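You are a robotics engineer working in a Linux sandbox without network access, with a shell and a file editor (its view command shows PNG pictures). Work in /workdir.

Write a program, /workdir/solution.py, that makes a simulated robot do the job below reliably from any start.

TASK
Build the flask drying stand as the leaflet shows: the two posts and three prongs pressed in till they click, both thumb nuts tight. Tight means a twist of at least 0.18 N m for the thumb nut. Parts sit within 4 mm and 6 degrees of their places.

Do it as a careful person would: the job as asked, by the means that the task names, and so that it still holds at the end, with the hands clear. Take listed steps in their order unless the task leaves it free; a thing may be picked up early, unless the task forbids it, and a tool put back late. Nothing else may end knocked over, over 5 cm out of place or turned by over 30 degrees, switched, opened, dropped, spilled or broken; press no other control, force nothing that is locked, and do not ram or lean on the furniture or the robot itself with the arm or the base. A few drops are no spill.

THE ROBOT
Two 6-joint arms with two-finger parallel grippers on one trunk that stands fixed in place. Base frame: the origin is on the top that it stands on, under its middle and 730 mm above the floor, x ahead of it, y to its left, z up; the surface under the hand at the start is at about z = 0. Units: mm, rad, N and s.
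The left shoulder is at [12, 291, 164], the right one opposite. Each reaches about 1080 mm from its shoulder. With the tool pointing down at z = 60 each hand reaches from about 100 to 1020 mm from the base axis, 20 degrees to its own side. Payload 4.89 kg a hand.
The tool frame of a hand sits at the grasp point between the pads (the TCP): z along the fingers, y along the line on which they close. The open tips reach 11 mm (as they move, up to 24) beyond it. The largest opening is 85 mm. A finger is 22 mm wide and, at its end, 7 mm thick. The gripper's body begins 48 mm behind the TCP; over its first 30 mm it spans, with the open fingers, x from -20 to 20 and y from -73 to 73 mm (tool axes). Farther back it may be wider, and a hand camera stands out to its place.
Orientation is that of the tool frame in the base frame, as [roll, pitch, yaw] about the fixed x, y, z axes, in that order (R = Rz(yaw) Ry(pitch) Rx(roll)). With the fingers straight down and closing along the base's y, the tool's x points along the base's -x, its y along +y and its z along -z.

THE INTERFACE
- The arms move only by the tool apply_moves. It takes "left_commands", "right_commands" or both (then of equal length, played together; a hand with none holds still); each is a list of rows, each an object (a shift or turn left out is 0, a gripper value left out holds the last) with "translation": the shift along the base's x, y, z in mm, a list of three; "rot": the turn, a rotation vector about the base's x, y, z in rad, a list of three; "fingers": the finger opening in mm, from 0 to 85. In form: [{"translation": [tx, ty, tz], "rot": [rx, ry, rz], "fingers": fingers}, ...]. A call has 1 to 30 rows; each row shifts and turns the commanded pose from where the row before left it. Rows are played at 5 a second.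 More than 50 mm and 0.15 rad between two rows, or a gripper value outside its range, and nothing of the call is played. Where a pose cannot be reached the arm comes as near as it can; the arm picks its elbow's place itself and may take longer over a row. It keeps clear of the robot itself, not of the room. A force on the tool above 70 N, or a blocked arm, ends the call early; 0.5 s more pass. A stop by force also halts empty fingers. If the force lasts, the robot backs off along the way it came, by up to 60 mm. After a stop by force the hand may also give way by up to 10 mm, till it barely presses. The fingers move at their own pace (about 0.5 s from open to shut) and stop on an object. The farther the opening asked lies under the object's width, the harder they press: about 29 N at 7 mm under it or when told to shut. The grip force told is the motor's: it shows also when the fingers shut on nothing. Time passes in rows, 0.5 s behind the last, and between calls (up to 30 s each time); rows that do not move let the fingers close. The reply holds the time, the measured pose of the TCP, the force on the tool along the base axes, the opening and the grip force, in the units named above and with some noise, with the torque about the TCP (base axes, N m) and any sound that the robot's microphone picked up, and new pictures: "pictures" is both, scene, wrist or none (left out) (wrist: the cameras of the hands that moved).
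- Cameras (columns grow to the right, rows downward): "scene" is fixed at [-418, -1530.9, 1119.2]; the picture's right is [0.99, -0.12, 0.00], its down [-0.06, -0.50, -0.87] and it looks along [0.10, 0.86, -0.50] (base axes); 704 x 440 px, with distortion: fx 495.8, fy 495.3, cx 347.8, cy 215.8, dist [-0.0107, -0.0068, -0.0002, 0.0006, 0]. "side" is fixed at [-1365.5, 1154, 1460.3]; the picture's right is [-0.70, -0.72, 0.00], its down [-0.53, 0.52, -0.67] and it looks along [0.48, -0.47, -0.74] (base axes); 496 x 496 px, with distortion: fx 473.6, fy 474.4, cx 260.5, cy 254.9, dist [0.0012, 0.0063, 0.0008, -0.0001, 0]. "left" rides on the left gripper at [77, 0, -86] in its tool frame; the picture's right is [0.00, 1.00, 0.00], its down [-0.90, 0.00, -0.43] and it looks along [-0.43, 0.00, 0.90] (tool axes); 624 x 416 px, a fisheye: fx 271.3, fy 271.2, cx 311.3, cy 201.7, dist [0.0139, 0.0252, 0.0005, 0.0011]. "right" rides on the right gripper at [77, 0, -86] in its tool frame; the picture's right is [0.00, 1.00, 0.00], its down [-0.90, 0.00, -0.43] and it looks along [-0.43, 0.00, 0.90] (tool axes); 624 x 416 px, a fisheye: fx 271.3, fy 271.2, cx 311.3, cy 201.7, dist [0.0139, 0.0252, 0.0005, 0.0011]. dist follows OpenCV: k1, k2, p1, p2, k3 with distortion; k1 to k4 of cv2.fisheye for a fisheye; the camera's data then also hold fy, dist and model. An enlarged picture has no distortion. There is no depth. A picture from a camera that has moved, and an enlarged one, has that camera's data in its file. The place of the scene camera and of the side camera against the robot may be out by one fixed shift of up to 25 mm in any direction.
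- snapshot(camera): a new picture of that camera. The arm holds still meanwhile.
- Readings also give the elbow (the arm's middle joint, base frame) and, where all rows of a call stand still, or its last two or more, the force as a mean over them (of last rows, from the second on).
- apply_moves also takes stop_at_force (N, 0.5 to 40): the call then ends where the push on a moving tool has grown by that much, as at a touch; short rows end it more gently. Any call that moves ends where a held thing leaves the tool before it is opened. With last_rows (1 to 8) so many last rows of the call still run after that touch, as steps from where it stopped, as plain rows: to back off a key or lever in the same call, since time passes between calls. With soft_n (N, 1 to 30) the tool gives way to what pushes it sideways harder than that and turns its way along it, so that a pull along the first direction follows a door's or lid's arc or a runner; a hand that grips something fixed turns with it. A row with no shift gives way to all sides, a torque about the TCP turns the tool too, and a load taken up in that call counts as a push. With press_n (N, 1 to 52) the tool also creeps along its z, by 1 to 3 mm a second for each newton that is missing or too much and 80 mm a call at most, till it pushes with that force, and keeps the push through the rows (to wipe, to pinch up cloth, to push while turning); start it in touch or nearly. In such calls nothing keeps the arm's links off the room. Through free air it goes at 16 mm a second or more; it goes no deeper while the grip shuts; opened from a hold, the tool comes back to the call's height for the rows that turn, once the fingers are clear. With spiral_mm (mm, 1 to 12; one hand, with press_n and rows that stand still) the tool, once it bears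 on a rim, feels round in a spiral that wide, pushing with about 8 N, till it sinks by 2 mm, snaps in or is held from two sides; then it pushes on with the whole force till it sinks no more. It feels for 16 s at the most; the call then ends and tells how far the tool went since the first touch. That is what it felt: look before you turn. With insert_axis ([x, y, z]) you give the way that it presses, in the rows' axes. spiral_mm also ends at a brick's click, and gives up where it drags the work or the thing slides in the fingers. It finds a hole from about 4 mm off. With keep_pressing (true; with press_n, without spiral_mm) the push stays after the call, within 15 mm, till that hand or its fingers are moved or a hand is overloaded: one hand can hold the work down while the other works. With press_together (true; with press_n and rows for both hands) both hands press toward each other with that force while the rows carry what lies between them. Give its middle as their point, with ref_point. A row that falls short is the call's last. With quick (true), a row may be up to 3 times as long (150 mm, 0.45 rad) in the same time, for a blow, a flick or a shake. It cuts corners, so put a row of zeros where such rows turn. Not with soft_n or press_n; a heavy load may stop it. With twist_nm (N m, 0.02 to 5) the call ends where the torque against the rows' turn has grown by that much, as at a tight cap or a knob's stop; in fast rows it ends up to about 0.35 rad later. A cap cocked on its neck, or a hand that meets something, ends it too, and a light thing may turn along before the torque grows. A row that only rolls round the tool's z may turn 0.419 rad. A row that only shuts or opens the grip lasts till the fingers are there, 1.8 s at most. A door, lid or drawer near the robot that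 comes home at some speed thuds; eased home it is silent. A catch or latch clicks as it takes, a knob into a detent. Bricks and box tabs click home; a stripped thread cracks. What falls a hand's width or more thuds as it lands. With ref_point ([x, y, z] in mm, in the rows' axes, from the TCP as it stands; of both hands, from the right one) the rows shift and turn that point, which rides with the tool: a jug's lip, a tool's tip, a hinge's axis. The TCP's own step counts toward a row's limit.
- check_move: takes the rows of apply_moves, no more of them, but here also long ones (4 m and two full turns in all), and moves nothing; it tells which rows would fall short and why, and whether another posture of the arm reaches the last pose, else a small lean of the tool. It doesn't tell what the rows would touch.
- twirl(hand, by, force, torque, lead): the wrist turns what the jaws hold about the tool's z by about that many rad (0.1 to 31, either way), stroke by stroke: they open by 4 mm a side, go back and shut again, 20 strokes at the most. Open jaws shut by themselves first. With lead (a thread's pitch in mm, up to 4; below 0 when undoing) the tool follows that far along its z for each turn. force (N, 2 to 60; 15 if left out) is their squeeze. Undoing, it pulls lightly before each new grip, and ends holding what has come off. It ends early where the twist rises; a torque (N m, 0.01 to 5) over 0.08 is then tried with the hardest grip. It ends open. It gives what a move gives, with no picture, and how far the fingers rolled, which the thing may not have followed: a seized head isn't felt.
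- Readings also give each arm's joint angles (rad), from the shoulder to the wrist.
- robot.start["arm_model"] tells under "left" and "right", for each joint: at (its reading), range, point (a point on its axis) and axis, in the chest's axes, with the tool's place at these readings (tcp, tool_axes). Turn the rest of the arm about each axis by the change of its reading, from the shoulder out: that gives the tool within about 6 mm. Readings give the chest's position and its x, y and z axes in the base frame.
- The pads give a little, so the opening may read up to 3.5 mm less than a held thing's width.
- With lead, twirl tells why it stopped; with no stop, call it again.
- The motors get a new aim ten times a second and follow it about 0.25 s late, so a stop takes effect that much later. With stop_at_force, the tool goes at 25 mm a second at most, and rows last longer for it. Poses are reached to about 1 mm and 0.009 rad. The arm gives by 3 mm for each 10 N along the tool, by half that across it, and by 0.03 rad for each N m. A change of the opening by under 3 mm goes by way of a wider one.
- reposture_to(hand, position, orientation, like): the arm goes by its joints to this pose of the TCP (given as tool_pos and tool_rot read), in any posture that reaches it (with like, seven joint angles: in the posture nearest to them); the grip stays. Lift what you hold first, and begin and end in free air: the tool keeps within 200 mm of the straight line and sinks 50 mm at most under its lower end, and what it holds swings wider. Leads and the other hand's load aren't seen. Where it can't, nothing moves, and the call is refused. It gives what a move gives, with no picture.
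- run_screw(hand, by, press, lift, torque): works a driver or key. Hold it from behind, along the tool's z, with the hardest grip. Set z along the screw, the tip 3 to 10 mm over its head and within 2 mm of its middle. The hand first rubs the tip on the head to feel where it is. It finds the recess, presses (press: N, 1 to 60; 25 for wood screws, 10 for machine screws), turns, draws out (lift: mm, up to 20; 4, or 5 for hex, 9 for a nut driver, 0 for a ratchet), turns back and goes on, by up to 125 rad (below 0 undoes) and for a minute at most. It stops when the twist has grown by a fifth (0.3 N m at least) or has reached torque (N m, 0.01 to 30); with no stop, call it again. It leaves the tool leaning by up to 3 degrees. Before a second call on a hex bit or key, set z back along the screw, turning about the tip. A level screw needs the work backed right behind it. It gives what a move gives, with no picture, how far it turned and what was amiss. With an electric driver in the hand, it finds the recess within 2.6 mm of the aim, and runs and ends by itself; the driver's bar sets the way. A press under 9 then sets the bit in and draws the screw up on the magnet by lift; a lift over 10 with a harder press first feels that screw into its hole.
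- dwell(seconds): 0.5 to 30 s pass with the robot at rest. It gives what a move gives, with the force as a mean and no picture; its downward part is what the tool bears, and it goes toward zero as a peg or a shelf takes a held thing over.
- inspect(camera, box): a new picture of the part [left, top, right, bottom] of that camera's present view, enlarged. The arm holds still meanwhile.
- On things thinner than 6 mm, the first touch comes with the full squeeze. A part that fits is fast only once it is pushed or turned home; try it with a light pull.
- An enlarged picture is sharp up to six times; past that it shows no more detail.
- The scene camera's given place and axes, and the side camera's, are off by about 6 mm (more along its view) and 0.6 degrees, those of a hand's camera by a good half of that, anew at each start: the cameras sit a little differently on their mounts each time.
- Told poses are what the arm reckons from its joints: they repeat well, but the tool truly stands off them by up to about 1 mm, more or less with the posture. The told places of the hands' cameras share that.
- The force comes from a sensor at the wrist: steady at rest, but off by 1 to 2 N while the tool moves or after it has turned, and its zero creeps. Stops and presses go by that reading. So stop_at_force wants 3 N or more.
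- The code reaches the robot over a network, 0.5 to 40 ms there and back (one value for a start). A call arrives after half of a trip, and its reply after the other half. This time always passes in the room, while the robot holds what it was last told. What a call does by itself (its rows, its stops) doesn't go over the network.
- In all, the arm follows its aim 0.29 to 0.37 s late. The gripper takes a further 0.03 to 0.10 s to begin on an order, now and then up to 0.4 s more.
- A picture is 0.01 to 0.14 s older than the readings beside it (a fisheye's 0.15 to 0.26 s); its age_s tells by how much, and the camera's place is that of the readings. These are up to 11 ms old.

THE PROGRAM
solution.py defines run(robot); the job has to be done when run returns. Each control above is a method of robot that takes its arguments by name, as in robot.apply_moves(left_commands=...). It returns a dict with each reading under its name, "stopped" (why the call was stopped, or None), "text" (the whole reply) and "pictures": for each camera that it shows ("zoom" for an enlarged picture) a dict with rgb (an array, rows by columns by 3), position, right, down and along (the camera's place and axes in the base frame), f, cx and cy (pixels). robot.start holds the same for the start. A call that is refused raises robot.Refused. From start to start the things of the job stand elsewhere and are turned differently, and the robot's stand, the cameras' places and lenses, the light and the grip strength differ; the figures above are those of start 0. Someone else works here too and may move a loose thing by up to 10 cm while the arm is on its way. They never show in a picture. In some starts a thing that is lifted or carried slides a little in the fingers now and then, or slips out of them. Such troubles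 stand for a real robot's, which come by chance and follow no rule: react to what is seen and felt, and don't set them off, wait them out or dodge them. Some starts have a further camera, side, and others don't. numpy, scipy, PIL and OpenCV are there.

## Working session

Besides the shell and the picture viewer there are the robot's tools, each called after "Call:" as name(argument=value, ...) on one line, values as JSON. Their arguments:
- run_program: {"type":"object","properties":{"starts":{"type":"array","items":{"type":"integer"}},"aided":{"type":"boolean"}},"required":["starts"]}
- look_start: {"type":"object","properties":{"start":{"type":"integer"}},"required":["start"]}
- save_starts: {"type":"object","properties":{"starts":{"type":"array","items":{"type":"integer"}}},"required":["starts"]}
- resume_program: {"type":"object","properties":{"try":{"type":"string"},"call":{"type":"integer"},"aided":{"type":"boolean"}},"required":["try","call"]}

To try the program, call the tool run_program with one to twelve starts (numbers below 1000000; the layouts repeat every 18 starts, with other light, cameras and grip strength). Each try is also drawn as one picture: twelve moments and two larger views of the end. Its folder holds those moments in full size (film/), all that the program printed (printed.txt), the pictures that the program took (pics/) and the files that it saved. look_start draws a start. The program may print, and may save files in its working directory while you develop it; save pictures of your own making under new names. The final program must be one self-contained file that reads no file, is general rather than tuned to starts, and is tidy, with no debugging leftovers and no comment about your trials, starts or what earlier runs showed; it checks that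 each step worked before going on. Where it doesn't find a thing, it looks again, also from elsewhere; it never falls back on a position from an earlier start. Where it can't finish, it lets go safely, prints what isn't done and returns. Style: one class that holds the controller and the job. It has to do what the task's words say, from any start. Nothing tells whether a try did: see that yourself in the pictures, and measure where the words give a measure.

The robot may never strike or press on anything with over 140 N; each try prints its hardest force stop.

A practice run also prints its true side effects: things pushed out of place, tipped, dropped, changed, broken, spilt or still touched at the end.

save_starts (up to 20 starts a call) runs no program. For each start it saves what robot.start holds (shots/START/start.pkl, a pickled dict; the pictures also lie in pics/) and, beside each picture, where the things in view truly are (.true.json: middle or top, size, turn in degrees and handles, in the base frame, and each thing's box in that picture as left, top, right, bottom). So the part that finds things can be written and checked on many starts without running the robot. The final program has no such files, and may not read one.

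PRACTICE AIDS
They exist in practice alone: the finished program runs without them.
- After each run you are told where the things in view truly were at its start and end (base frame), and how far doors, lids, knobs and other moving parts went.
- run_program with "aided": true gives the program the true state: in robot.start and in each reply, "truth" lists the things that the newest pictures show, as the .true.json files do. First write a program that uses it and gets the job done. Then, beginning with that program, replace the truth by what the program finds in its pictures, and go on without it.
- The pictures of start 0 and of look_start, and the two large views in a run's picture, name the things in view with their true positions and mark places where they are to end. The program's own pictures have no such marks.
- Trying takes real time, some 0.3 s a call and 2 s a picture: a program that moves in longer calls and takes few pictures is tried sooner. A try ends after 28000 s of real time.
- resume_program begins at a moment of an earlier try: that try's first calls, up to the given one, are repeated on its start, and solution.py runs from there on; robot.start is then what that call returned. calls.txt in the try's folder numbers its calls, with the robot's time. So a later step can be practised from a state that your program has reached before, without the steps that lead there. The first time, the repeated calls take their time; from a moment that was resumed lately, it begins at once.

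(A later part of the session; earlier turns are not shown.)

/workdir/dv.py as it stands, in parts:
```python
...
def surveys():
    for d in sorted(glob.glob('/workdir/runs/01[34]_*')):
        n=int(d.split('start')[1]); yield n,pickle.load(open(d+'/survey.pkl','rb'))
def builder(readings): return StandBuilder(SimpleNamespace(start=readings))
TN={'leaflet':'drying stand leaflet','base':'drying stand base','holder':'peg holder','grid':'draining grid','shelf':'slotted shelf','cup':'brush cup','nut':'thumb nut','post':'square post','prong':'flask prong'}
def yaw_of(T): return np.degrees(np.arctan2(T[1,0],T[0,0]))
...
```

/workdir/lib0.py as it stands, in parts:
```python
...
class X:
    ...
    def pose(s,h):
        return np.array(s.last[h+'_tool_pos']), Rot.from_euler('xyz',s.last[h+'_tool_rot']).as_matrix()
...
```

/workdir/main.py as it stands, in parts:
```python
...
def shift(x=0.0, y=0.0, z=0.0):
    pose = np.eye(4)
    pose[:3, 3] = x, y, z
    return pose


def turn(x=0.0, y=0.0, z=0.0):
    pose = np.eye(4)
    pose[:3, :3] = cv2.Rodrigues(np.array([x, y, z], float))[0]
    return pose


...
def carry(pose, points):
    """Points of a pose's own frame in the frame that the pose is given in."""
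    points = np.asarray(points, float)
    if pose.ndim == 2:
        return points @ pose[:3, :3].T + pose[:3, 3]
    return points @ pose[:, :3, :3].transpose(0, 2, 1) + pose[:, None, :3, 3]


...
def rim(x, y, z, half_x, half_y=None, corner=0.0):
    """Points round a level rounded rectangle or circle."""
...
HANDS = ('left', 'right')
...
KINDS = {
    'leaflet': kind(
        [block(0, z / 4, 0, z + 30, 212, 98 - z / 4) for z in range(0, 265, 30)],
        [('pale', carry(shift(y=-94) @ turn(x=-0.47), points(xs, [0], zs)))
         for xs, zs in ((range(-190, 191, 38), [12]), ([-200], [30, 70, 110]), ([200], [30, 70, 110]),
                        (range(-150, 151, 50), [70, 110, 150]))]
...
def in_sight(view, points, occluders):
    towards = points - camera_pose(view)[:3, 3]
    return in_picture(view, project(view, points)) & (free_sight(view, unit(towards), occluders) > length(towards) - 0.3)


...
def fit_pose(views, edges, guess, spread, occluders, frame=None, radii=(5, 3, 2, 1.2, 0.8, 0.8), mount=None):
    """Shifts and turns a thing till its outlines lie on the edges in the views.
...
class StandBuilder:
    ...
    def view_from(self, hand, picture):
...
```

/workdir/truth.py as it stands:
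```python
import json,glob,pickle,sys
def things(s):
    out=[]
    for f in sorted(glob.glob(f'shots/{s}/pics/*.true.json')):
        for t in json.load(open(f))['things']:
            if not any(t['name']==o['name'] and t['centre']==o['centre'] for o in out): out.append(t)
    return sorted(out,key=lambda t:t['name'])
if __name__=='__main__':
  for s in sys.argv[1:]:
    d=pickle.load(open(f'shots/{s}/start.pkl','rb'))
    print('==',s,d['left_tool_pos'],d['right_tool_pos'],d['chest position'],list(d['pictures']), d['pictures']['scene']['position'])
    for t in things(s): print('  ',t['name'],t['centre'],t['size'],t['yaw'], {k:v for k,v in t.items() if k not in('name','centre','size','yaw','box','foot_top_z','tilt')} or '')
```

View /workdir/v/a.png

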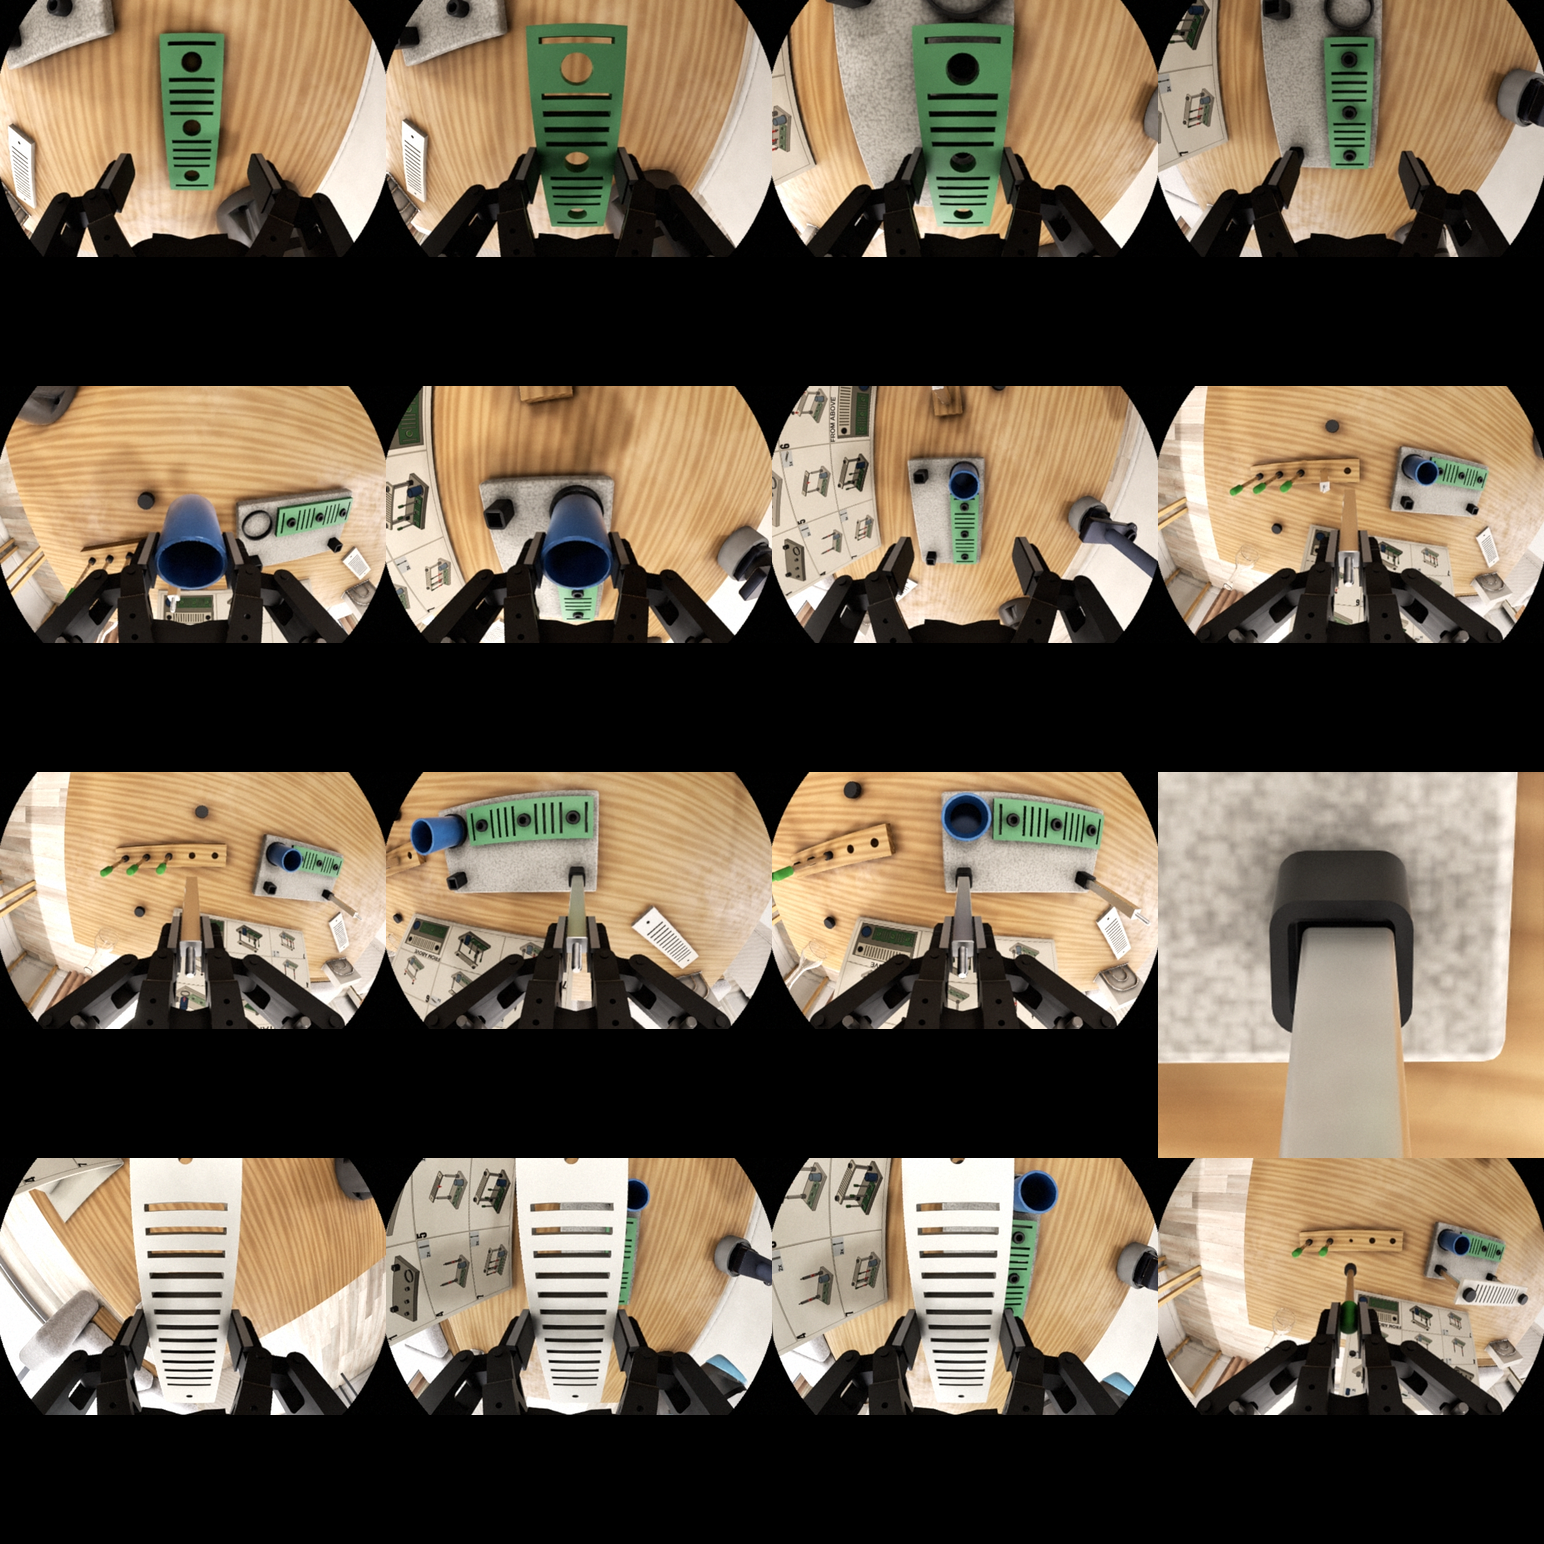

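```bash
cd /workdir && cat > e1.py <<'EOF'
from dv import *
# calibrate each hand on the base from survey pictures, then fit all things
for n,S in list(surveys()):
    th=truth.things(n%18); tb=[t for t in th if t['name']==TN['base']][0]
    for h in HANDS:
        views=[]; 
        for o in S:
            if o['hand']!=h: continue
            s=builder(o['readings']); v=s.view_from(h,o['pic'])
            T=shift(*tb['centre'][:2])@turn(z=np.radians(tb['yaw']))
            if in_sight(v,carry(T,rim(0,0,52,130,75)),[]).mean()>0.7: views.append(v)
        t=time.time()
        f=fit_pose(views,KINDS['base'].edges,T,[8,8,0.3,0.002,0.002,0.05],[],radii=(10,8,5,3,2,1.2,0.8,0.8),mount=np.zeros(6))
        print(n,h,len(views),'err',(f.pose[:3,3]-T[:3,3]).round(2),round(yaw_of(f.pose)-tb['yaw'],2),'q %.2f seen %.2f'%(f.quality,f.seen),f.mount,f.doubt[6:],'%.1fs'%(time.time()-t))
EOF
python3 e1.py
```

```text
19 left 6 err [ 0.26  0.68 -0.  ] 0.18 q 0.99 seen 1.00 [-0.04  1.54  0.27 -0.44  1.    0.18] [1.39 0.62 0.42 1.16 2.76 0.5 ] 0.3s
19 right 4 err [-0.24 -0.09  0.  ] 0.28 q 0.79 seen 0.98 [-5.24 -2.08  0.66 -0.85  3.33 -1.86] [2.1  1.33 0.67 2.42 4.17 0.94] 0.2s
21 left 5 err [-0.16 -0.55 -0.  ] 0.42 q 0.98 seen 0.98 [-0.14  3.67 -8.12  1.04 -2.09  1.41] [0.98 0.74 0.53 1.18 1.83 0.71] 0.2s
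21 right 4 err [-0.23  0.9  -0.  ] 0.34 q 0.69 seen 0.92 [ 0.34  5.21 -3.37  2.67  4.07  7.64] [1.48 1.13 0.94 1.63 2.98 0.87] 0.2s
22 left 5 err [ 0.03 -0.44 -0.  ] 0.29 q 0.87 seen 0.98 [-1.17 -1.25 -5.44  5.78  1.95  3.73] [1.28 0.81 0.54 1.42 2.47 0.69] 0.2s
22 right 5 err [-1.86  0.5   0.  ] 0.24 q 0.98 seen 0.96 [-3.33  1.45  4.76 -8.26 -1.32  6.06] [0.91 0.58 0.49 0.91 1.78 0.54] 0.2s
23 left 6 err [ 0.98 -0.32 -0.  ] -0.04 q 0.92 seen 1.00 [ 0.18  0.1  -0.12 -4.19 -2.35  5.16] [1.15 0.67 0.47 1.2  2.23 0.65] 0.3s
23 right 5 err [ 1.08 -1.17 -0.  ] -0.21 q 0.97 seen 1.00 [ 1.49  1.04 -5.66  0.86  0.68  1.35] [0.98 0.59 0.47 0.97 1.89 0.52] 0.2s
24 left 5 err [-0.18  0.67 -0.  ] -0.07 q 0.99 seen 0.98 [-3.37  1.74  0.33 -5.53  0.38 -5.13] [1.09 0.64 0.48 1.13 2.08 0.59] 0.2s
24 right 6 err [ 1.73  1.08 -0.  ] 0.08 q 0.92 seen 0.96 [ 7.87 -0.56 -5.14 -5.52  0.5  -0.81] [1.12 0.66 0.46 1.17 2.17 0.59] 0.3s
26 left 6 err [ 0.66 -0.72 -0.  ] -0.25 q 0.91 seen 0.97 [-3.36  6.65 -1.41  0.7   4.85 -0.02] [1.35 0.75 0.48 1.37 2.67 0.64] 0.3s
26 right 5 err [-0.41  0.01  0.  ] -0.29 q 0.96 seen 0.96 [-0.69  0.79  1.91  0.63 -1.35  0.5 ] [1.05 0.69 0.5  1.09 2.03 0.61] 0.2s
27 left 6 err [-0.26 -0.93  0.  ] -0.19 q 0.97 seen 1.00 [-0.64 -0.08  2.81 -3.61  4.92  1.64] [1.42 0.77 0.45 1.45 2.82 0.6 ] 0.3s
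27 right 4 err [-1.01 -0.54 -0.  ] -0.02 q 0.82 seen 0.98 [ 5.84  1.36 -0.38 -0.62 -5.28 -2.69] [1.53 1.15 0.63 2.01 2.96 0.97] 0.2s
28 left 6 err [1.75 1.59 0.  ] 0.39 q 0.99 seen 1.00 [-0.85  2.18 -1.52  2.79  3.89 -2.7 ] [1.36 0.61 0.4  1.15 2.71 0.47] 0.3s
28 right 5 err [ 0.31  0.56 -0.  ] 0.43 q 0.95 seen 0.99 [-3.52  3.04 -0.88 -2.35 -0.23  0.16] [1.38 0.71 0.5  1.25 2.71 0.72] 0.2s
30 left 5 err [0.43 1.04 0.  ] 0.18 q 0.97 seen 1.00 [-2.57 -0.72  1.44 -0.23  0.71  5.66] [0.96 0.66 0.48 1.12 1.85 0.63] 0.2s
30 right 5 err [1.79 1.05 0.  ] -0.03 q 0.67 seen 0.96 [-2.46  1.14  0.59 -2.81  1.48  4.85] [1.08 0.7  0.58 1.11 2.07 0.74] 0.2s
32 left 6 err [ 0.39  0.42 -0.  ] 0.57 q 0.88 seen 1.00 [ 2.73 -1.53 -7.05 -1.66  0.49 -0.86] [1.36 0.72 0.47 1.3  2.63 0.61] 0.3s
32 right 5 err [ 0.59  0.48 -0.  ] 0.64 q 0.93 seen 1.00 [ 5.43  1.6  -7.41  1.65 -0.64 -0.62] [1.21 0.73 0.52 1.18 2.33 0.6 ] 0.2s
33 left 6 err [ 0.37 -0.97  0.  ] 0.21 q 0.98 seen 0.96 [ 1.91  0.01  1.39 -4.21 -3.78  3.56] [1.02 0.59 0.45 1.06 2.   0.6 ] 0.3s
33 right 5 err [-0.07 -1.23  0.  ] 0.15 q 0.97 seen 0.99 [ 0.6   1.6   0.46  2.18 -3.15 -5.42] [0.73 0.55 0.5  0.8  1.38 0.56] 0.2s
34 left 6 err [-0.43  0.76 -0.  ] -0.41 q 0.99 seen 0.98 [-1.2   0.49 -4.11 -4.91  4.    1.73] [1.09 0.57 0.41 1.01 2.13 0.52] 0.3s
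34 right 5 err [-0.41  1.59 -0.  ] -0.43 q 0.92 seen 0.96 [-3.72  2.89 -1.89 -1.75  4.39 -1.63] [1.31 0.73 0.46 1.28 2.48 0.64] 0.2s
35 left 6 err [-0.6   0.29 -0.  ] 0.3 q 0.99 seen 1.00 [ 1.73  5.51 -1.24 -1.18  3.96  3.43] [1.24 0.6  0.41 1.1  2.44 0.53] 0.3s
35 right 5 err [-0.23  0.34 -0.  ] 0.32 q 0.94 seen 1.00 [ 2.67 -0.38 -0.69  5.34 -3.27 -4.93] [0.89 0.64 0.5  0.99 1.68 0.6 ] 0.3s
```

```bash
cd /workdir && for r in 004 005 006 007 008 010 011; do echo "=== $r"; cut -c1-330 runs/${r}_start0/printed.txt | grep -v "^ *err" | head -42; done | cut -c1-300 | head -190
```

```text
=== 004
down       t=19.2 p=[180.8, 262.9, 22.7] F=[-5.0, -2.9, 2.2] T=[0.38, -0.75, -0.01] gap=85.3 g=0.0 stop=None []
shut       t=20.6 p=[180.8, 262.9, 23.3] F=[-4.3, -2.7, 1.7] T=[0.41, -0.65, -0.01] gap=56.1 g=29.0 stop=None []
up         t=21.6 p=[180.6, 263.0, 99.7] F=[-4.5, -3.3, 1.3] T=[0.47, -0.68, -0.01] gap=56.1 g=28.9 stop=None []
touch      t=31.8 p=[309.4, 76.7, 47.1] F=[-0.5, -0.7, 0.6] T=[0.07, 0.02, 0.02] gap=56.1 g=28.5 stop=stopped in row 13 (right hand): the force on the tool changed by as much as was asked; the commanded pose now lies on the row's line, as far along as the tool got ["stopped in row 13 (right hand): t
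dwell      t=32.9 p=[309.5, 76.7, 47.1] F=[-0.4, -0.1, -0.2] T=[0.08, -0.04, -0.01] gap=56.1 g=28.5 stop=None []
press      t=34.5 p=[309.7, 76.7, 47.1] F=[-0.1, 0.0, 4.1] T=[-0.29, -0.02, 0.04] gap=56.1 g=28.5 stop=None []
open       t=36.2 p=[309.7, 76.7, 47.0] F=[0.0, 0.1, 0.3] T=[-0.02, 0.03, 0.0] gap=75.6 g=0.1 stop=None []
shut       t=46.1 p=[262.4, -162.2, 64.8] F=[5.4, 3.3, -1.5] T=[-0.46, 0.78, 0.02] gap=48.1 g=28.5 stop=None []
up         t=47.3 p=[262.2, -162.3, 180.1] F=[4.9, 2.9, -2.8] T=[-0.41, 0.74, -0.01] gap=47.7 g=27.6 stop=None []
touch      t=58.3 p=[327.3, -49.7, 89.0] F=[0.3, 0.2, 0.8] T=[-0.01, 0.01, 0.02] gap=47.2 g=27.1 stop=stopped in row 9 (right hand): the force on the tool changed by as much as was asked; the commanded pose now lies on the row's line, as far along as the tool got ["stopped in row 9 (right hand): the
press      t=59.9 p=[327.4, -49.7, 88.9] F=[-0.4, -0.7, 5.9] T=[0.0, 0.04, 0.03] gap=47.2 g=26.6 stop=None []
open       t=61.5 p=[327.4, -49.6, 89.0] F=[0.5, 0.5, -0.1] T=[-0.07, 0.07, 0.01] gap=75.2 g=0.1 stop=None []
shut       t=70.6 p=[379.1, -185.2, 129.5] F=[4.0, 4.8, 24.4] T=[-1.3, 0.48, 0.01] gap=14.1 g=28.9 stop=None []
up         t=72.0 p=[376.1, -186.4, 288.6] F=[4.2, 2.7, -2.7] T=[-0.36, 0.62, 0.02] gap=14.1 g=28.8 stop=None []
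p30 [274, 139, 347, 212] 8.35 times; it has a 2266.4 (624, 624, 3)
touch      t=83.9 p=[380.5, 157.2, 149.8] F=[2.0, 0.2, 0.7] T=[-0.11, -0.16, 0.01] gap=14.1 g=29.0 stop=stopped in row 18 (right hand): the force on the tool changed by as much as was asked; the commanded pose now lies on the row's line, as far along as the tool got ["stopped in row 18 (right hand):
press10    t=86.5 p=[381.1, 157.4, 148.6] F=[2.7, -2.2, 8.6] T=[-0.09, -0.04, 0.06] gap=14.1 g=29.0 stop=None ['heard: snap']
press20    t=89.2 p=[381.1, 157.4, 148.6] F=[0.9, -4.4, 19.4] T=[-0.17, 0.02, 0.03] gap=14.1 g=29.0 stop=None []
press30    t=91.8 p=[381.4, 157.4, 138.8] F=[-0.7, -6.1, 26.5] T=[-0.22, 0.02, 0.03] gap=14.1 g=28.6 stop=None []
press40    t=94.4 p=[381.3, 157.5, 121.8] F=[-2.8, -9.3, 39.5] T=[-0.3, 0.15, 0.1] gap=14.1 g=28.4 stop=None []
press2     t=97.0 p=[381.2, 157.4, 121.8] F=[2.8, -0.7, 2.3] T=[-0.06, -0.2, 0.09] gap=14.1 g=28.3 stop=None []
pull       t=99.0 p=[380.8, 157.4, 121.8] F=[3.5, 0.3, -4.2] T=[0.03, -0.32, 0.06] gap=14.1 g=29.3 stop=None []
press2     t=101.6 p=[380.8, 157.5, 121.8] F=[3.2, -1.0, 2.4] T=[-0.06, -0.2, 0.03] gap=14.1 g=28.9 stop=None []
open       t=103.2 p=[380.8, 157.5, 122.0] F=[0.3, -0.1, 0.8] T=[-0.01, 0.02, 0.01] gap=39.9 g=0.0 stop=None []
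shut       t=112.0 p=[388.8, -235.2, 125.7] F=[-0.7, -0.1, 0.5] T=[0.01, -0.01, -0.01] gap=14.1 g=28.7 stop=None []
up         t=113.4 p=[388.4, -235.4, 299.5] F=[-0.5, 0.2, -0.4] T=[-0.05, -0.06, -0.01] gap=14.1 g=28.9 stop=None []
p31 [275, 140, 348, 213] 8.35 times; it has a 2266.4 (624, 624, 3)
touch      t=125.0 p=[408.4, -40.4, 145.3] F=[2.7, -0.1, -1.8] T=[0.07, -0.18, 0.03] gap=14.1 g=28.5 stop=stopped in row 19 (right hand): the force on the tool changed by as much as was asked; the commanded pose now lies on the row's line, as far along as the tool got ["stopped in row 19 (right hand
press10    t=127.7 p=[408.5, -40.7, 144.9] F=[2.6, -3.2, 9.9] T=[0.01, 0.01, -0.02] gap=14.1 g=28.4 stop=None ['heard: snap']
press20    t=130.2 p=[408.6, -40.7, 144.9] F=[0.3, -3.7, 19.7] T=[-0.05, 0.12, 0.0] gap=14.1 g=28.5 stop=None []
press30    t=132.9 p=[409.2, -40.7, 130.5] F=[2.3, -5.8, 19.5] T=[0.1, 0.0, -0.02] gap=14.1 g=28.5 stop=None []
press40    t=135.5 p=[409.6, -40.6, 121.8] F=[-1.3, -7.1, 38.9] T=[-0.15, 0.22, 0.0] gap=14.1 g=28.9 stop=None []
press2     t=138.1 p=[409.3, -40.7, 121.8] F=[2.8, -3.9, 2.6] T=[0.16, -0.12, -0.03] gap=14.1 g=29.0 stop=None []
pull       t=140.1 p=[409.2, -40.8, 121.8] F=[3.9, -3.7, -4.6] T=[0.08, -0.32, 0.03] gap=14.1 g=29.1 stop=None []
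press2     t=142.7 p=[409.2, -40.8, 121.8] F=[2.5, -4.6, 2.9] T=[0.02, -0.24, 0.07] gap=14.1 g=29.0 stop=None []
open       t=144.3 p=[409.2, -40.8, 122.0] F=[-0.1, 0.3, 0.7] T=[-0.04, 0.0, 0.0] gap=39.9 g=0.0 stop=None []
=== 005
[0.2 0.2 0. ] [-5.  2. -0.] | [0.2 0.2 0. ] [-5.  2. -0.] | [ 1.6  0.  -1. ] [-5.  2.  9.] | [ 1.5  0.  -1. ] [-5.  2.  9.] | [ 1.5 -0.1 -1. ] [4. 1. 9.] | [ 1.6  0.8 -1.1] [ 4.  0. 17.] | [ 1.6  0.9 -2.2] [ 4.  0. 17.] | [ 1.5  0.9 -2.1] [ 4.  0. 17.] | [ 2.7  0.6 -2. ] [13. -1. 26.] | [ 2.6  0.6 -
shut       t=168.9 p=[513.7, 388.8, 22.3] F=[-0.4, 0.8, 2.8] T=[-0.28, 0.22, -0.07] gap=56.1 g=28.5 stop=None []
up         t=170.7 p=[513.7, 389.2, 260.2] F=[0.3, 0.7, 0.3] T=[-0.11, 0.06, -0.02] gap=56.1 g=28.8 stop=None []
Traceback (most recent call last):
  File "solution.py", line 92, in run
    zoomat(x,h,B(100,45,180),25,'s4'); zoomat(x,h,B(-100,45,180),25,'s5')
    ~~~~~~^^^^^^^^^^^^^^^^^^^^^^^^^^^
  File "solution.py", line 48, in zoomat
    c=campic(x,h); u=project(c,np.array(P,float))[0]; r=max(rad/np.linalg.norm(c['position']-P)*c['f'],30)
  File "solution.py", line 43, in campic
    p,R=x.pose(h); d=dict(x.r.start['pictures'][h])
                          ~~~~~~~~~~~~~~~~~~~~~^^^
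KeyError: 'left'
=== 006
s4 [249, 0, 376, 82] 3.98 times; it has a 1078.8 (624, 624, 3)
s5 [276, 330, 343, 396] 6.57 times; it has a 1781.3 (624, 624, 3)
touch      t=179.2 p=[393.5, 57.1, 171.3] F=[-1.4, 0.1, -0.4] T=[-0.12, -0.05, -0.1] gap=56.1 g=28.4 stop=stopped in row 15 (left hand): the force on the tool changed by as much as was asked; the commanded pose now lies on the row's line, as far along as the tool got ["stopped in row 15 (left hand):
press      t=180.8 p=[393.6, 57.1, 171.2] F=[-1.9, 0.8, 4.7] T=[-0.09, 0.0, -0.1] gap=56.1 g=28.7 stop=None []
open       t=182.8 p=[393.4, 57.0, 171.2] F=[-0.2, 0.1, -0.5] T=[-0.02, -0.03, 0.0] gap=75.2 g=0.0 stop=None []
shut       t=193.3 p=[288.2, -237.4, 27.5] F=[0.5, -0.2, 0.3] T=[0.04, 0.07, 0.01] gap=27.9 g=28.4 stop=None []
n20 [245, 171, 380, 306] 4.31 times; it has a 1169.9 (624, 624, 3)
touch      t=201.9 p=[379.3, 156.5, 192.9] F=[-0.5, -0.1, 0.2] T=[0.07, -0.01, 0.01] gap=27.9 g=28.8 stop=stopped in row 11 (right hand): the force on the tool changed by as much as was asked; the commanded pose now lies on the row's line, as far along as the tool got ["stopped in row 11 (right hand
press      t=203.5 p=[379.4, 156.4, 192.9] F=[-2.7, 0.0, 4.9] T=[0.04, 0.1, -0.01] gap=27.9 g=29.2 stop=None []
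n30 [237, 181, 384, 327] 3.86 times; it has a 1047.6 (624, 624, 3)
twirl      t=266.5 p=[379.8, 156.8, 190.8] F=[5.1, 2.7, -1.9] T=[-0.39, 0.75, 0.01] gap=42.0 g=0.0 stop=None ['fingers rolled: 17.628', 'strokes: 7']
twirl      t=312.6 p=[379.7, 156.8, 189.7] F=[-4.7, -2.9, 1.5] T=[0.44, -0.61, -0.01] gap=27.9 g=29.0 stop=it has come off its thread and is still held ['fingers rolled: 9.425', 'strokes: 5', 'stopped: it has come off its thread and is still held']
n40 [236, 182, 386, 332] 3.76 times; it has a 1018.8 (624, 624, 3)
shut       t=321.3 p=[561.5, -333.9, 27.9] F=[0.3, 0.1, 0.2] T=[-0.02, 0.03, 0.01] gap=27.9 g=28.7 stop=None []
n21 [245, 170, 380, 305] 4.32 times; it has a 1171.9 (624, 624, 3)
touch      t=329.5 p=[407.7, -42.6, 189.6] F=[0.2, 0.2, -0.1] T=[-0.05, 0.03, 0.0] gap=27.9 g=29.1 stop=None []
press      t=331.1 p=[408.1, -42.4, 180.3] F=[0.3, 0.3, -0.1] T=[-0.06, 0.03, 0.0] gap=27.9 g=28.8 stop=None []
n31 [233, 190, 393, 350] 3.43 times; it has a 929.3 (624, 624, 3)
twirl      t=351.0 p=[407.7, -42.4, 176.0] F=[-2.4, -1.8, 1.1] T=[0.25, -0.36, -0.01] gap=0.0 g=21.7 stop=the grip shut on nothing ['heard: thud', 'fingers rolled: 2.269', 'strokes: 2', 'stopped: the grip shut on nothing']
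n41 [231, 197, 394, 360] 3.31 times; it has a 897.7 (624, 624, 3)
=== 007
dwell      t=204.5 p=[379.4, 156.3, 192.8] F=[-2.8, -0.1, 4.4] T=[0.07, 0.07, -0.01] gap=27.9 g=28.7 stop=None []
[0.857, 0.415, 0.0, 1.463, 1.876, 1.562, 0.719]
twirl      t=221.0 p=[379.8, 156.3, 191.9] F=[2.6, 1.8, -1.0] T=[-0.27, 0.39, 0.01] gap=42.0 g=0.0 stop=None ['fingers rolled: 3.002', 'strokes: 3']
     1.627 [('square post', [380.0, 157.0, 97.0], -82.0, 0), ('thumb nut', [380.0, 157.0, 173.0], 74.0, 0)]
twirl      t=236.9 p=[379.7, 156.6, 191.4] F=[5.4, 2.9, -1.9] T=[-0.42, 0.79, 0.01] gap=42.0 g=0.0 stop=None ['fingers rolled: 3.002', 'strokes: 2']
     2.534 [('square post', [380.0, 157.0, 97.0], -82.0, 0), ('thumb nut', [380.0, 157.0, 173.0], -98.0, 0)]
twirl      t=259.4 p=[379.6, 156.5, 191.1] F=[5.3, 2.0, -1.8] T=[-0.31, 0.79, -0.01] gap=42.0 g=0.0 stop=None ['fingers rolled: 3.002', 'strokes: 3']
     2.4 [('square post', [380.0, 157.0, 97.0], -82.0, 0), ('thumb nut', [380.0, 157.0, 172.0], 90.0, 0)]
twirl      t=282.0 p=[379.8, 156.5, 190.7] F=[4.6, 2.3, -1.9] T=[-0.34, 0.66, 0.01] gap=42.0 g=0.0 stop=None ['fingers rolled: 3.002', 'strokes: 3']
     2.265 [('square post', [380.0, 157.0, 97.0], -82.0, 0), ('thumb nut', [380.0, 157.0, 172.0], -82.0, 0)]
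twirl      t=304.5 p=[379.5, 156.5, 190.2] F=[3.9, 1.8, -1.8] T=[-0.28, 0.58, 0.0] gap=42.0 g=0.1 stop=None ['fingers rolled: 3.002', 'strokes: 3']
     2.124 [('square post', [380.0, 157.0, 97.0], -82.0, 0), ('thumb nut', [380.0, 157.0, 171.0], 107.0, 0)]
twirl      t=327.1 p=[380.0, 156.2, 189.8] F=[3.7, 1.9, -1.0] T=[-0.26, 0.54, 0.01] gap=42.0 g=0.0 stop=None ['fingers rolled: 3.002', 'strokes: 3']
     1.991 [('square post', [380.0, 157.0, 97.0], -82.0, 0), ('thumb nut', [380.0, 157.0, 171.0], -65.0, 0)]
twirl      t=350.2 p=[378.9, 157.3, 189.4] F=[3.2, 2.2, -1.5] T=[-0.33, 0.47, 0.0] gap=42.0 g=0.0 stop=None ['fingers rolled: 3.002', 'strokes: 3']
     1.854 [('square post', [380.0, 157.0, 97.0], -82.0, 0), ('thumb nut', [380.0, 157.0, 170.0], 123.0, 0)]
twirl      t=373.3 p=[379.4, 156.8, 189.0] F=[3.2, 1.4, -0.8] T=[-0.22, 0.48, 0.0] gap=42.0 g=0.1 stop=None ['fingers rolled: 3.002', 'strokes: 3']
     1.721 [('square post', [380.0, 157.0, 97.0], -82.0, 0), ('thumb nut', [380.0, 157.0, 170.0], -49.0, 0)]
twirl      t=396.4 p=[379.8, 157.1, 189.2] F=[2.8, 1.2, -0.8] T=[-0.2, 0.41, 0.01] gap=42.0 g=0.1 stop=None ['fingers rolled: 3.002', 'strokes: 3']
     1.587 [('square post', [380.0, 157.0, 97.0], -82.0, 0), ('thumb nut', [380.0, 157.0, 170.0], 139.0, 0)]
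twirl      t=412.1 p=[379.8, 157.1, 189.3] F=[4.6, 3.1, -2.3] T=[-0.47, 0.68, 0.01] gap=42.0 g=0.1 stop=None ['fingers rolled: 3.002', 'strokes: 2']
     2.487 [('square post', [380.0, 157.0, 97.0], -82.0, 0), ('thumb nut', [380.0, 157.0, 169.0], -33.0, 0)]
twirl      t=434.1 p=[379.9, 157.0, 188.8] F=[5.2, 2.7, -2.0] T=[-0.42, 0.78, 0.01] gap=42.0 g=0.0 stop=None ['fingers rolled: 3.002', 'strokes: 3']
     2.347 [('square post', [380.0, 157.0, 97.0], -82.0, 0), ('thumb nut', [380.0, 157.0, 169.0], 155.0, 0)]
twirl      t=457.8 p=[379.8, 156.9, 188.6] F=[4.4, 2.7, -0.9] T=[-0.4, 0.66, 0.02] gap=42.0 g=0.1 stop=None ['fingers rolled: 3.002', 'strokes: 3']
     2.203 [('square post', [380.0, 157.0, 97.0], -82.0, 0), ('thumb nut', [380.0, 157.0, 168.0], -17.0, 0)]
n4 [235, 184, 386, 335] 3.71 times; it has a 1007.7 (624, 624, 3)
open       t=458.9 p=[379.8, 156.9, 188.5] F=[4.1, 2.3, -1.2] T=[-0.34, 0.62, 0.01] gap=45.1 g=0.0 stop=None []
=== 008
twirl      t=481.6 p=[380.1, 157.0, 188.4] F=[-1.4, -1.4, 1.2] T=[0.22, -0.21, 0.02] gap=27.3 g=28.9 stop=it has come off its thread and is still held ['fingers rolled: 1.815', 'strokes: 3', 'stopped: it has come off its thread and is still held']
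     0.412 [('thumb nut', [380.0, 157.0, 168.0], -139.0, 0), ('thumb nut', [561.0, -334.0, 9.0], 146.0, 0)]
open       t=483.0 p=[380.1, 157.0, 188.3] F=[-1.4, -1.2, 0.4] T=[0.16, -0.2, 0.02] gap=45.1 g=0.1 stop=None []
shut       t=492.8 p=[560.9, -333.7, 27.8] F=[0.3, 0.0, 0.1] T=[-0.04, 0.05, 0.01] gap=27.9 g=28.8 stop=None []
touch      t=500.2 p=[407.9, -41.2, 195.4] F=[-1.6, -0.9, -1.2] T=[0.02, 0.02, -0.02] gap=27.9 g=29.1 stop=stopped in row 7 (right hand): the force on the tool changed by as much as was asked; the commanded pose now lies on the row's line, as far along as the tool got ["stopped in row 7 (right hand)
press      t=501.8 p=[407.6, -41.2, 192.6] F=[-5.6, -0.7, 3.3] T=[-0.06, 0.0, -0.02] gap=27.9 g=28.4 stop=None []
twirl      t=564.2 p=[407.6, -41.2, 189.4] F=[5.8, 3.9, -1.9] T=[-0.55, 0.85, -0.02] gap=42.0 g=0.0 stop=None ['fingers rolled: 17.977', 'strokes: 7']
     2.702 [('thumb nut', [380.0, 157.0, 168.0], -139.0, 0), ('thumb nut', [408.0, -41.0, 171.0], -158.0, 0)]
twirl      t=625.0 p=[407.1, -41.8, 186.9] F=[6.0, 3.8, -1.4] T=[-0.52, 0.88, 0.0] gap=42.0 g=0.0 stop=None ['fingers rolled: 15.708', 'strokes: 6']
     2.69 [('thumb nut', [380.0, 157.0, 168.0], -139.0, 0), ('thumb nut', [407.0, -41.0, 168.0], 23.0, 0)]
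twirl      t=659.1 p=[407.3, -41.4, 186.8] F=[-2.1, -0.8, 1.4] T=[0.13, -0.31, -0.03] gap=42.4 g=0.0 stop=the twist at the wrist rose to the torque asked for ['fingers rolled: 3.997', 'strokes: 4', 'stopped: the twist at the wrist rose to the torque asked for']
     -0.209 [('thumb nut', [380.0, 156.0, 168.0], -139.0, 0), ('thumb nut', [407.0, -41.0, 168.0], 120.0, 0)]
open       t=660.1 p=[407.3, -41.4, 186.8] F=[-2.4, -1.1, 1.1] T=[0.18, -0.34, -0.04] gap=45.6 g=0.1 stop=None []
shut       t=666.0 p=[399.6, -283.5, 136.0] F=[-0.2, -0.3, 0.4] T=[0.08, -0.03, -0.01] gap=13.7 g=28.4 stop=None []
up         t=667.7 p=[399.8, -283.7, 329.7] F=[0.1, -0.2, 0.4] T=[0.03, 0.0, -0.02] gap=13.7 g=29.1 stop=None []
p30 [275, 139, 347, 211] 8.48 times; it has a 2300.5 (624, 624, 3)
touch      t=675.0 p=[300.8, 140.3, 157.7] F=[1.4, 1.0, -1.7] T=[-0.01, -0.01, -0.01] gap=13.7 g=28.7 stop=stopped in row 11 (right hand): the force on the tool changed by as much as was asked; the commanded pose now lies on the row's line, as far along as the tool got ['heard: snap', "stopped in ro
press5     t=676.6 p=[300.9, 140.1, 157.7] F=[0.3, 2.3, 3.7] T=[-0.05, 0.03, -0.03] gap=13.7 g=28.5 stop=None []
press10    t=678.2 p=[301.0, 140.5, 157.7] F=[-1.0, -1.7, 10.9] T=[-0.02, 0.03, -0.05] gap=13.7 g=28.9 stop=None []
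press15    t=679.8 p=[301.0, 140.3, 157.6] F=[-1.4, -0.2, 14.8] T=[-0.09, 0.03, -0.01] gap=13.7 g=29.0 stop=None []
press20    t=681.4 p=[301.0, 140.3, 157.5] F=[-2.5, -1.4, 19.4] T=[0.0, -0.02, 0.0] gap=13.7 g=28.4 stop=None []
open       t=683.0 p=[300.9, 140.3, 157.4] F=[-0.1, 0.2, -0.3] T=[-0.03, -0.01, 0.0] gap=26.0 g=0.1 stop=None []
shut       t=690.0 p=[410.9, -330.8, 136.7] F=[-0.3, -0.1, 0.1] T=[0.0, -0.03, -0.01] gap=13.7 g=28.5 stop=None []
up         t=691.6 p=[411.5, -330.8, 329.8] F=[-0.5, -0.6, -1.4] T=[0.07, -0.06, -0.02] gap=13.7 g=28.4 stop=None []
p31 [274, 139, 346, 211] 8.47 times; it has a 2296.6 (624, 624, 3)
touch      t=698.8 p=[309.5, 76.1, 158.3] F=[0.4, -0.1, -2.1] T=[0.04, 0.01, 0.01] gap=13.7 g=28.7 stop=stopped in row 11 (right hand): the force on the tool changed by as much as was asked; the commanded pose now lies on the row's line, as far along as the tool got ['heard: snap', "stopped in row 1
press5     t=700.4 p=[309.6, 76.2, 158.3] F=[-1.2, -1.6, 4.4] T=[0.0, 0.02, -0.02] gap=13.7 g=28.7 stop=None []
press10    t=702.0 p=[309.6, 76.2, 158.3] F=[-2.2, -2.8, 12.0] T=[-0.1, 0.08, -0.02] gap=13.7 g=29.1 stop=None []
press15    t=703.6 p=[309.6, 76.3, 158.2] F=[-3.0, -3.6, 16.6] T=[-0.13, 0.11, 0.0] gap=13.7 g=28.6 stop=None []
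press20    t=705.2 p=[310.1, 76.4, 157.2] F=[-3.0, -4.7, 19.5] T=[-0.11, 0.14, -0.01] gap=13.7 g=29.0 stop=None []
open       t=707.3 p=[309.9, 76.2, 157.2] F=[0.0, -0.2, 0.3] T=[0.03, 0.0, 0.01] gap=26.0 g=0.0 stop=None []
shut       t=714.5 p=[423.5, -380.3, 136.2] F=[-0.2, -0.4, 0.7] T=[0.06, -0.02, -0.01] gap=13.7 g=28.8 stop=None []
up         t=716.1 p=[422.7, -380.4, 329.4] F=[-0.3, -0.7, -0.6] T=[0.1, -0.06, 0.0] gap=13.7 g=29.2 stop=None []
p32 [275, 139, 347, 211] 8.48 times; it has a 2300.5 (624, 624, 3)
touch      t=723.3 p=[318.6, 11.5, 157.8] F=[0.9, 0.6, -2.7] T=[0.03, 0.02, 0.0] gap=13.7 g=29.0 stop=stopped in row 11 (right hand): the force on the tool changed by as much as was asked; the commanded pose now lies on the row's line, as far along as the tool got ['heard: snap', "stopped in row 11 
press5     t=724.9 p=[318.6, 11.4, 157.8] F=[-0.6, 1.3, 4.9] T=[0.0, 0.04, -0.01] gap=13.7 g=28.7 stop=None []
press10    t=726.5 p=[318.7, 11.7, 157.8] F=[-1.8, -1.5, 10.0] T=[-0.05, 0.07, -0.03] gap=13.7 g=29.4 stop=None []
press15    t=728.1 p=[318.7, 11.5, 157.8] F=[-2.0, -0.2, 14.4] T=[-0.02, 0.11, -0.01] gap=13.7 g=29.0 stop=None []
press20    t=729.7 p=[318.8, 11.6, 157.6] F=[-3.4, -1.3, 18.9] T=[-0.07, 0.07, 0.01] gap=13.7 g=28.9 stop=None []
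open       t=731.4 p=[318.6, 11.6, 157.6] F=[0.0, -0.4, 0.0] T=[0.06, -0.01, -0.02] gap=26.0 g=0.0 stop=None []
=== 010
-0.517 [0.25, -0.54, 0.05] [-8.2, -5.4, 1.8] 27.3 [379.5, 156.5, 188.1] [([380.0, 157.0, 97.0], -82.0, [24.0, 170.0]), ([380.0, 157.0, 168.0], -114.0, [159.0, 177.0])] None None
-0.449 [0.39, -0.38, 0.04] [-5.4, -2.7, 2.1] 27.3 [379.7, 156.5, 188.0] [([380.0, 157.0, 97.0], -83.0, [24.0, 170.0]), ([380.0, 157.0, 168.0], -118.0, [159.0, 177.0])] None pop
-0.384 [0.36, -0.27, 0.06] [-7.1, -2.6, 1.8] 27.3 [379.4, 156.5, 188.1] [([380.0, 157.0, 97.0], -83.0, [24.0, 170.0]), ([380.0, 157.0, 168.0], -121.0, [159.0, 177.0])] None snap
-0.312 [0.31, -0.33, 0.08] [-7.2, -2.4, 2.1] 27.3 [379.4, 156.5, 188.1] [([380.0, 157.0, 97.0], -83.0, [24.0, 170.0]), ([380.0, 157.0, 168.0], -125.0, [159.0, 177.0])] None None
-0.239 [0.21, -0.47, 0.15] [-7.5, -2.3, 1.3] 27.3 [379.5, 156.6, 188.1] [([380.0, 157.0, 97.0], -83.0, [24.0, 170.0]), ([380.0, 157.0, 168.0], -130.0, [159.0, 177.0])] None None
-0.171 [0.2, -0.42, 0.16] [-7.0, -2.2, 1.5] 27.3 [379.5, 156.6, 188.1] [([380.0, 157.0, 97.0], -83.0, [24.0, 170.0]), ([380.0, 157.0, 168.0], -134.0, [159.0, 177.0])] None None
-0.101 [0.23, -0.26, 0.17] [-3.9, -1.9, 1.9] 27.3 [380.1, 156.9, 188.1] [([380.0, 157.0, 97.0], -83.0, [24.0, 170.0]), ([381.0, 157.0, 168.0], -138.0, [159.0, 177.0])] None pop
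-0.033 [0.24, -0.29, 0.24] [-2.5, -2.1, 1.8] 27.3 [379.8, 156.9, 188.2] [([380.0, 157.0, 97.0], -83.0, [24.0, 170.0]), ([380.0, 157.0, 168.0], -141.0, [159.0, 177.0])] None snap
0.037 [0.19, -0.36, 0.38] [-2.1, -1.2, 2.3] 27.3 [379.9, 156.9, 188.2] [([380.0, 157.0, 97.0], -83.0, [24.0, 170.0]), ([380.0, 157.0, 168.0], -145.0, [159.0, 177.0])] None None
0.108 [0.22, -0.2, 0.33] [-1.5, -1.2, 1.0] 27.3 [379.9, 157.0, 188.2] [([380.0, 157.0, 97.0], -83.0, [24.0, 170.0]), ([380.0, 157.0, 168.0], -149.0, [159.0, 177.0])] None None
0.176 [0.01, -0.35, 0.38] [-1.9, -1.3, 0.9] 27.3 [379.9, 157.0, 188.2] [([380.0, 157.0, 97.0], -83.0, [24.0, 170.0]), ([380.0, 157.0, 168.0], -153.0, [159.0, 177.0])] None None
0.244 [0.25, -0.17, 0.34] [-1.6, -1.8, 2.0] 27.3 [379.9, 157.0, 188.2] [([380.0, 157.0, 97.0], -83.0, [24.0, 170.0]), ([380.0, 157.0, 168.0], -156.0, [159.0, 177.0])] None None
0.316 [0.16, -0.03, 0.36] [-1.7, -2.1, 2.4] 27.5 [379.8, 157.0, 188.1] [([380.0, 157.0, 97.0], -83.0, [24.0, 170.0]), ([380.0, 157.0, 168.0], -158.0, [159.0, 177.0])] None None
0.384 [0.14, -0.07, 0.29] [-0.7, -0.4, 0.8] 27.5 [379.8, 157.0, 188.1] [([380.0, 157.0, 97.0], -83.0, [24.0, 170.0]), ([380.0, 157.0, 168.0], -159.0, [159.0, 177.0])] None None
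0.461 [0.19, -0.04, 0.29] [-0.6, -0.5, 0.8] 27.9 [379.7, 157.1, 188.1] [([380.0, 157.0, 97.0], -83.0, [24.0, 170.0]), ([380.0, 157.0, 168.0], -159.0, [159.0, 177.0])] None None
0.529 [0.11, -0.04, 0.14] [-1.1, -0.6, 0.8] 27.9 [379.5, 156.9, 187.9] [([380.0, 157.0, 97.0], -83.0, [24.0, 170.0]), ([380.0, 157.0, 168.0], -159.0, [159.0, 177.0])] None None
open       t=502.5 p=[379.7, 156.9, 188.3] F=[-0.7, -0.6, 0.6] T=[0.06, -0.09, 0.02] gap=45.1 g=0.1 stop=None ['heard: pop']
=== 011
twirl      t=482.6 p=[380.0, 157.0, 188.5] F=[-0.5, -1.2, 1.4] T=[0.11, -0.08, 0.02] gap=27.3 g=28.9 stop=it has come off its thread and is still held ['fingers rolled: 1.815', 'strokes: 3', 'stopped: it has come off its thread and is still held']
     0.485 [([380.0, 157.0, 97.0], -82.0), ([380.0, 157.0, 168.0], -143.0)]
open       t=484.1 p=[380.0, 157.0, 188.4] F=[-0.8, -0.8, 0.9] T=[0.11, -0.13, 0.01] gap=42.4 g=0.1 stop=None []
twirl      t=487.3 p=[379.7, 156.9, 188.5] F=[-1.8, -1.2, 1.0] T=[0.14, -0.12, -0.31] gap=26.9 g=28.9 stop=it has come off its thread and is still held ['heard: pop', 'fingers rolled: 0.017', 'strokes: 1', 'stopped: it has come off its thread and is still held']
     0.504 [([379.0, 157.0, 97.0], -82.0), ([379.0, 157.0, 168.0], -144.0)]
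open       t=488.5 p=[379.7, 156.9, 188.5] F=[-0.9, -0.3, 0.7] T=[0.02, -0.15, 0.0] gap=42.4 g=0.1 stop=None []
twirl      t=491.7 p=[379.5, 156.8, 188.6] F=[-1.4, -1.3, 1.0] T=[0.15, -0.05, -0.3] gap=26.9 g=29.1 stop=it has come off its thread and is still held ['fingers rolled: 0.017', 'strokes: 1', 'stopped: it has come off its thread and is still held']
     0.517 [([380.0, 157.0, 97.0], -82.0), ([379.0, 157.0, 168.0], -145.0)]
open       t=492.9 p=[379.6, 156.8, 188.6] F=[-1.3, -0.8, 0.7] T=[0.1, -0.17, 0.01] gap=42.4 g=0.1 stop=None []
shut       t=494.1 p=[379.6, 156.8, 188.9] F=[-0.9, -0.9, 1.9] T=[0.11, -0.09, -0.01] gap=27.3 g=28.2 stop=None ['heard: snap']
press10    t=495.7 p=[379.7, 156.9, 188.9] F=[-2.0, -2.8, 11.9] T=[0.07, -0.01, 0.02] gap=27.3 g=29.2 stop=None []
press1     t=497.3 p=[379.7, 156.9, 188.9] F=[-0.7, -1.2, 1.1] T=[0.08, -0.09, 0.0] gap=27.3 g=28.9 stop=None []
pull       t=498.7 p=[379.6, 156.9, 188.9] F=[-0.5, -0.9, -1.9] T=[0.15, -0.01, 0.01] gap=27.3 g=28.7 stop=None []
pull       t=500.1 p=[379.6, 156.8, 188.9] F=[-0.5, -0.6, -5.7] T=[0.17, -0.08, 0.01] gap=27.3 g=28.8 stop=None []
pull       t=501.5 p=[379.9, 157.0, 191.8] F=[-0.7, -0.8, -0.9] T=[0.07, -0.08, -0.02] gap=27.3 g=28.7 stop=None ['heard: pop']
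pull       t=502.9 p=[379.9, 157.0, 192.3] F=[-0.9, -0.8, -1.4] T=[0.11, -0.12, 0.0] gap=27.3 g=28.9 stop=None []
pull       t=504.3 p=[379.5, 157.1, 193.3] F=[-0.7, -1.2, -1.6] T=[0.17, -0.1, 0.01] gap=27.3 g=28.8 stop=None []
pull       t=505.8 p=[379.6, 157.0, 194.8] F=[-0.7, -1.2, -0.8] T=[0.18, -0.1, -0.01] gap=27.3 g=28.6 stop=None []
pull       t=507.1 p=[379.6, 157.0, 195.3] F=[-0.7, -0.6, -1.1] T=[0.08, -0.1, 0.0] gap=27.3 g=28.7 stop=None []
pull       t=508.6 p=[379.6, 156.9, 196.8] F=[-0.7, -0.8, -1.2] T=[0.11, -0.1, 0.01] gap=27.3 g=28.7 stop=None []
[([380.0, 157.0, 105.0], -82.0), ([380.0, 157.0, 176.0], -145.0)]
press5     t=510.2 p=[379.6, 157.1, 188.7] F=[-1.4, -1.5, 4.8] T=[0.11, -0.11, 0.03] gap=27.3 g=28.6 stop=None ['heard: snap']
press10    t=511.8 p=[379.7, 157.1, 188.7] F=[-1.8, -3.2, 9.2] T=[0.17, -0.02, 0.0] gap=27.3 g=28.8 stop=None []
press15    t=513.4 p=[379.7, 157.1, 188.6] F=[-2.7, -2.9, 13.0] T=[-0.03, -0.15, 0.01] gap=27.3 g=28.9 stop=None []
open       t=515.0 p=[379.6, 157.1, 188.6] F=[-0.9, -0.3, 0.7] T=[0.03, -0.14, 0.0] gap=45.1 g=0.1 stop=None []
```

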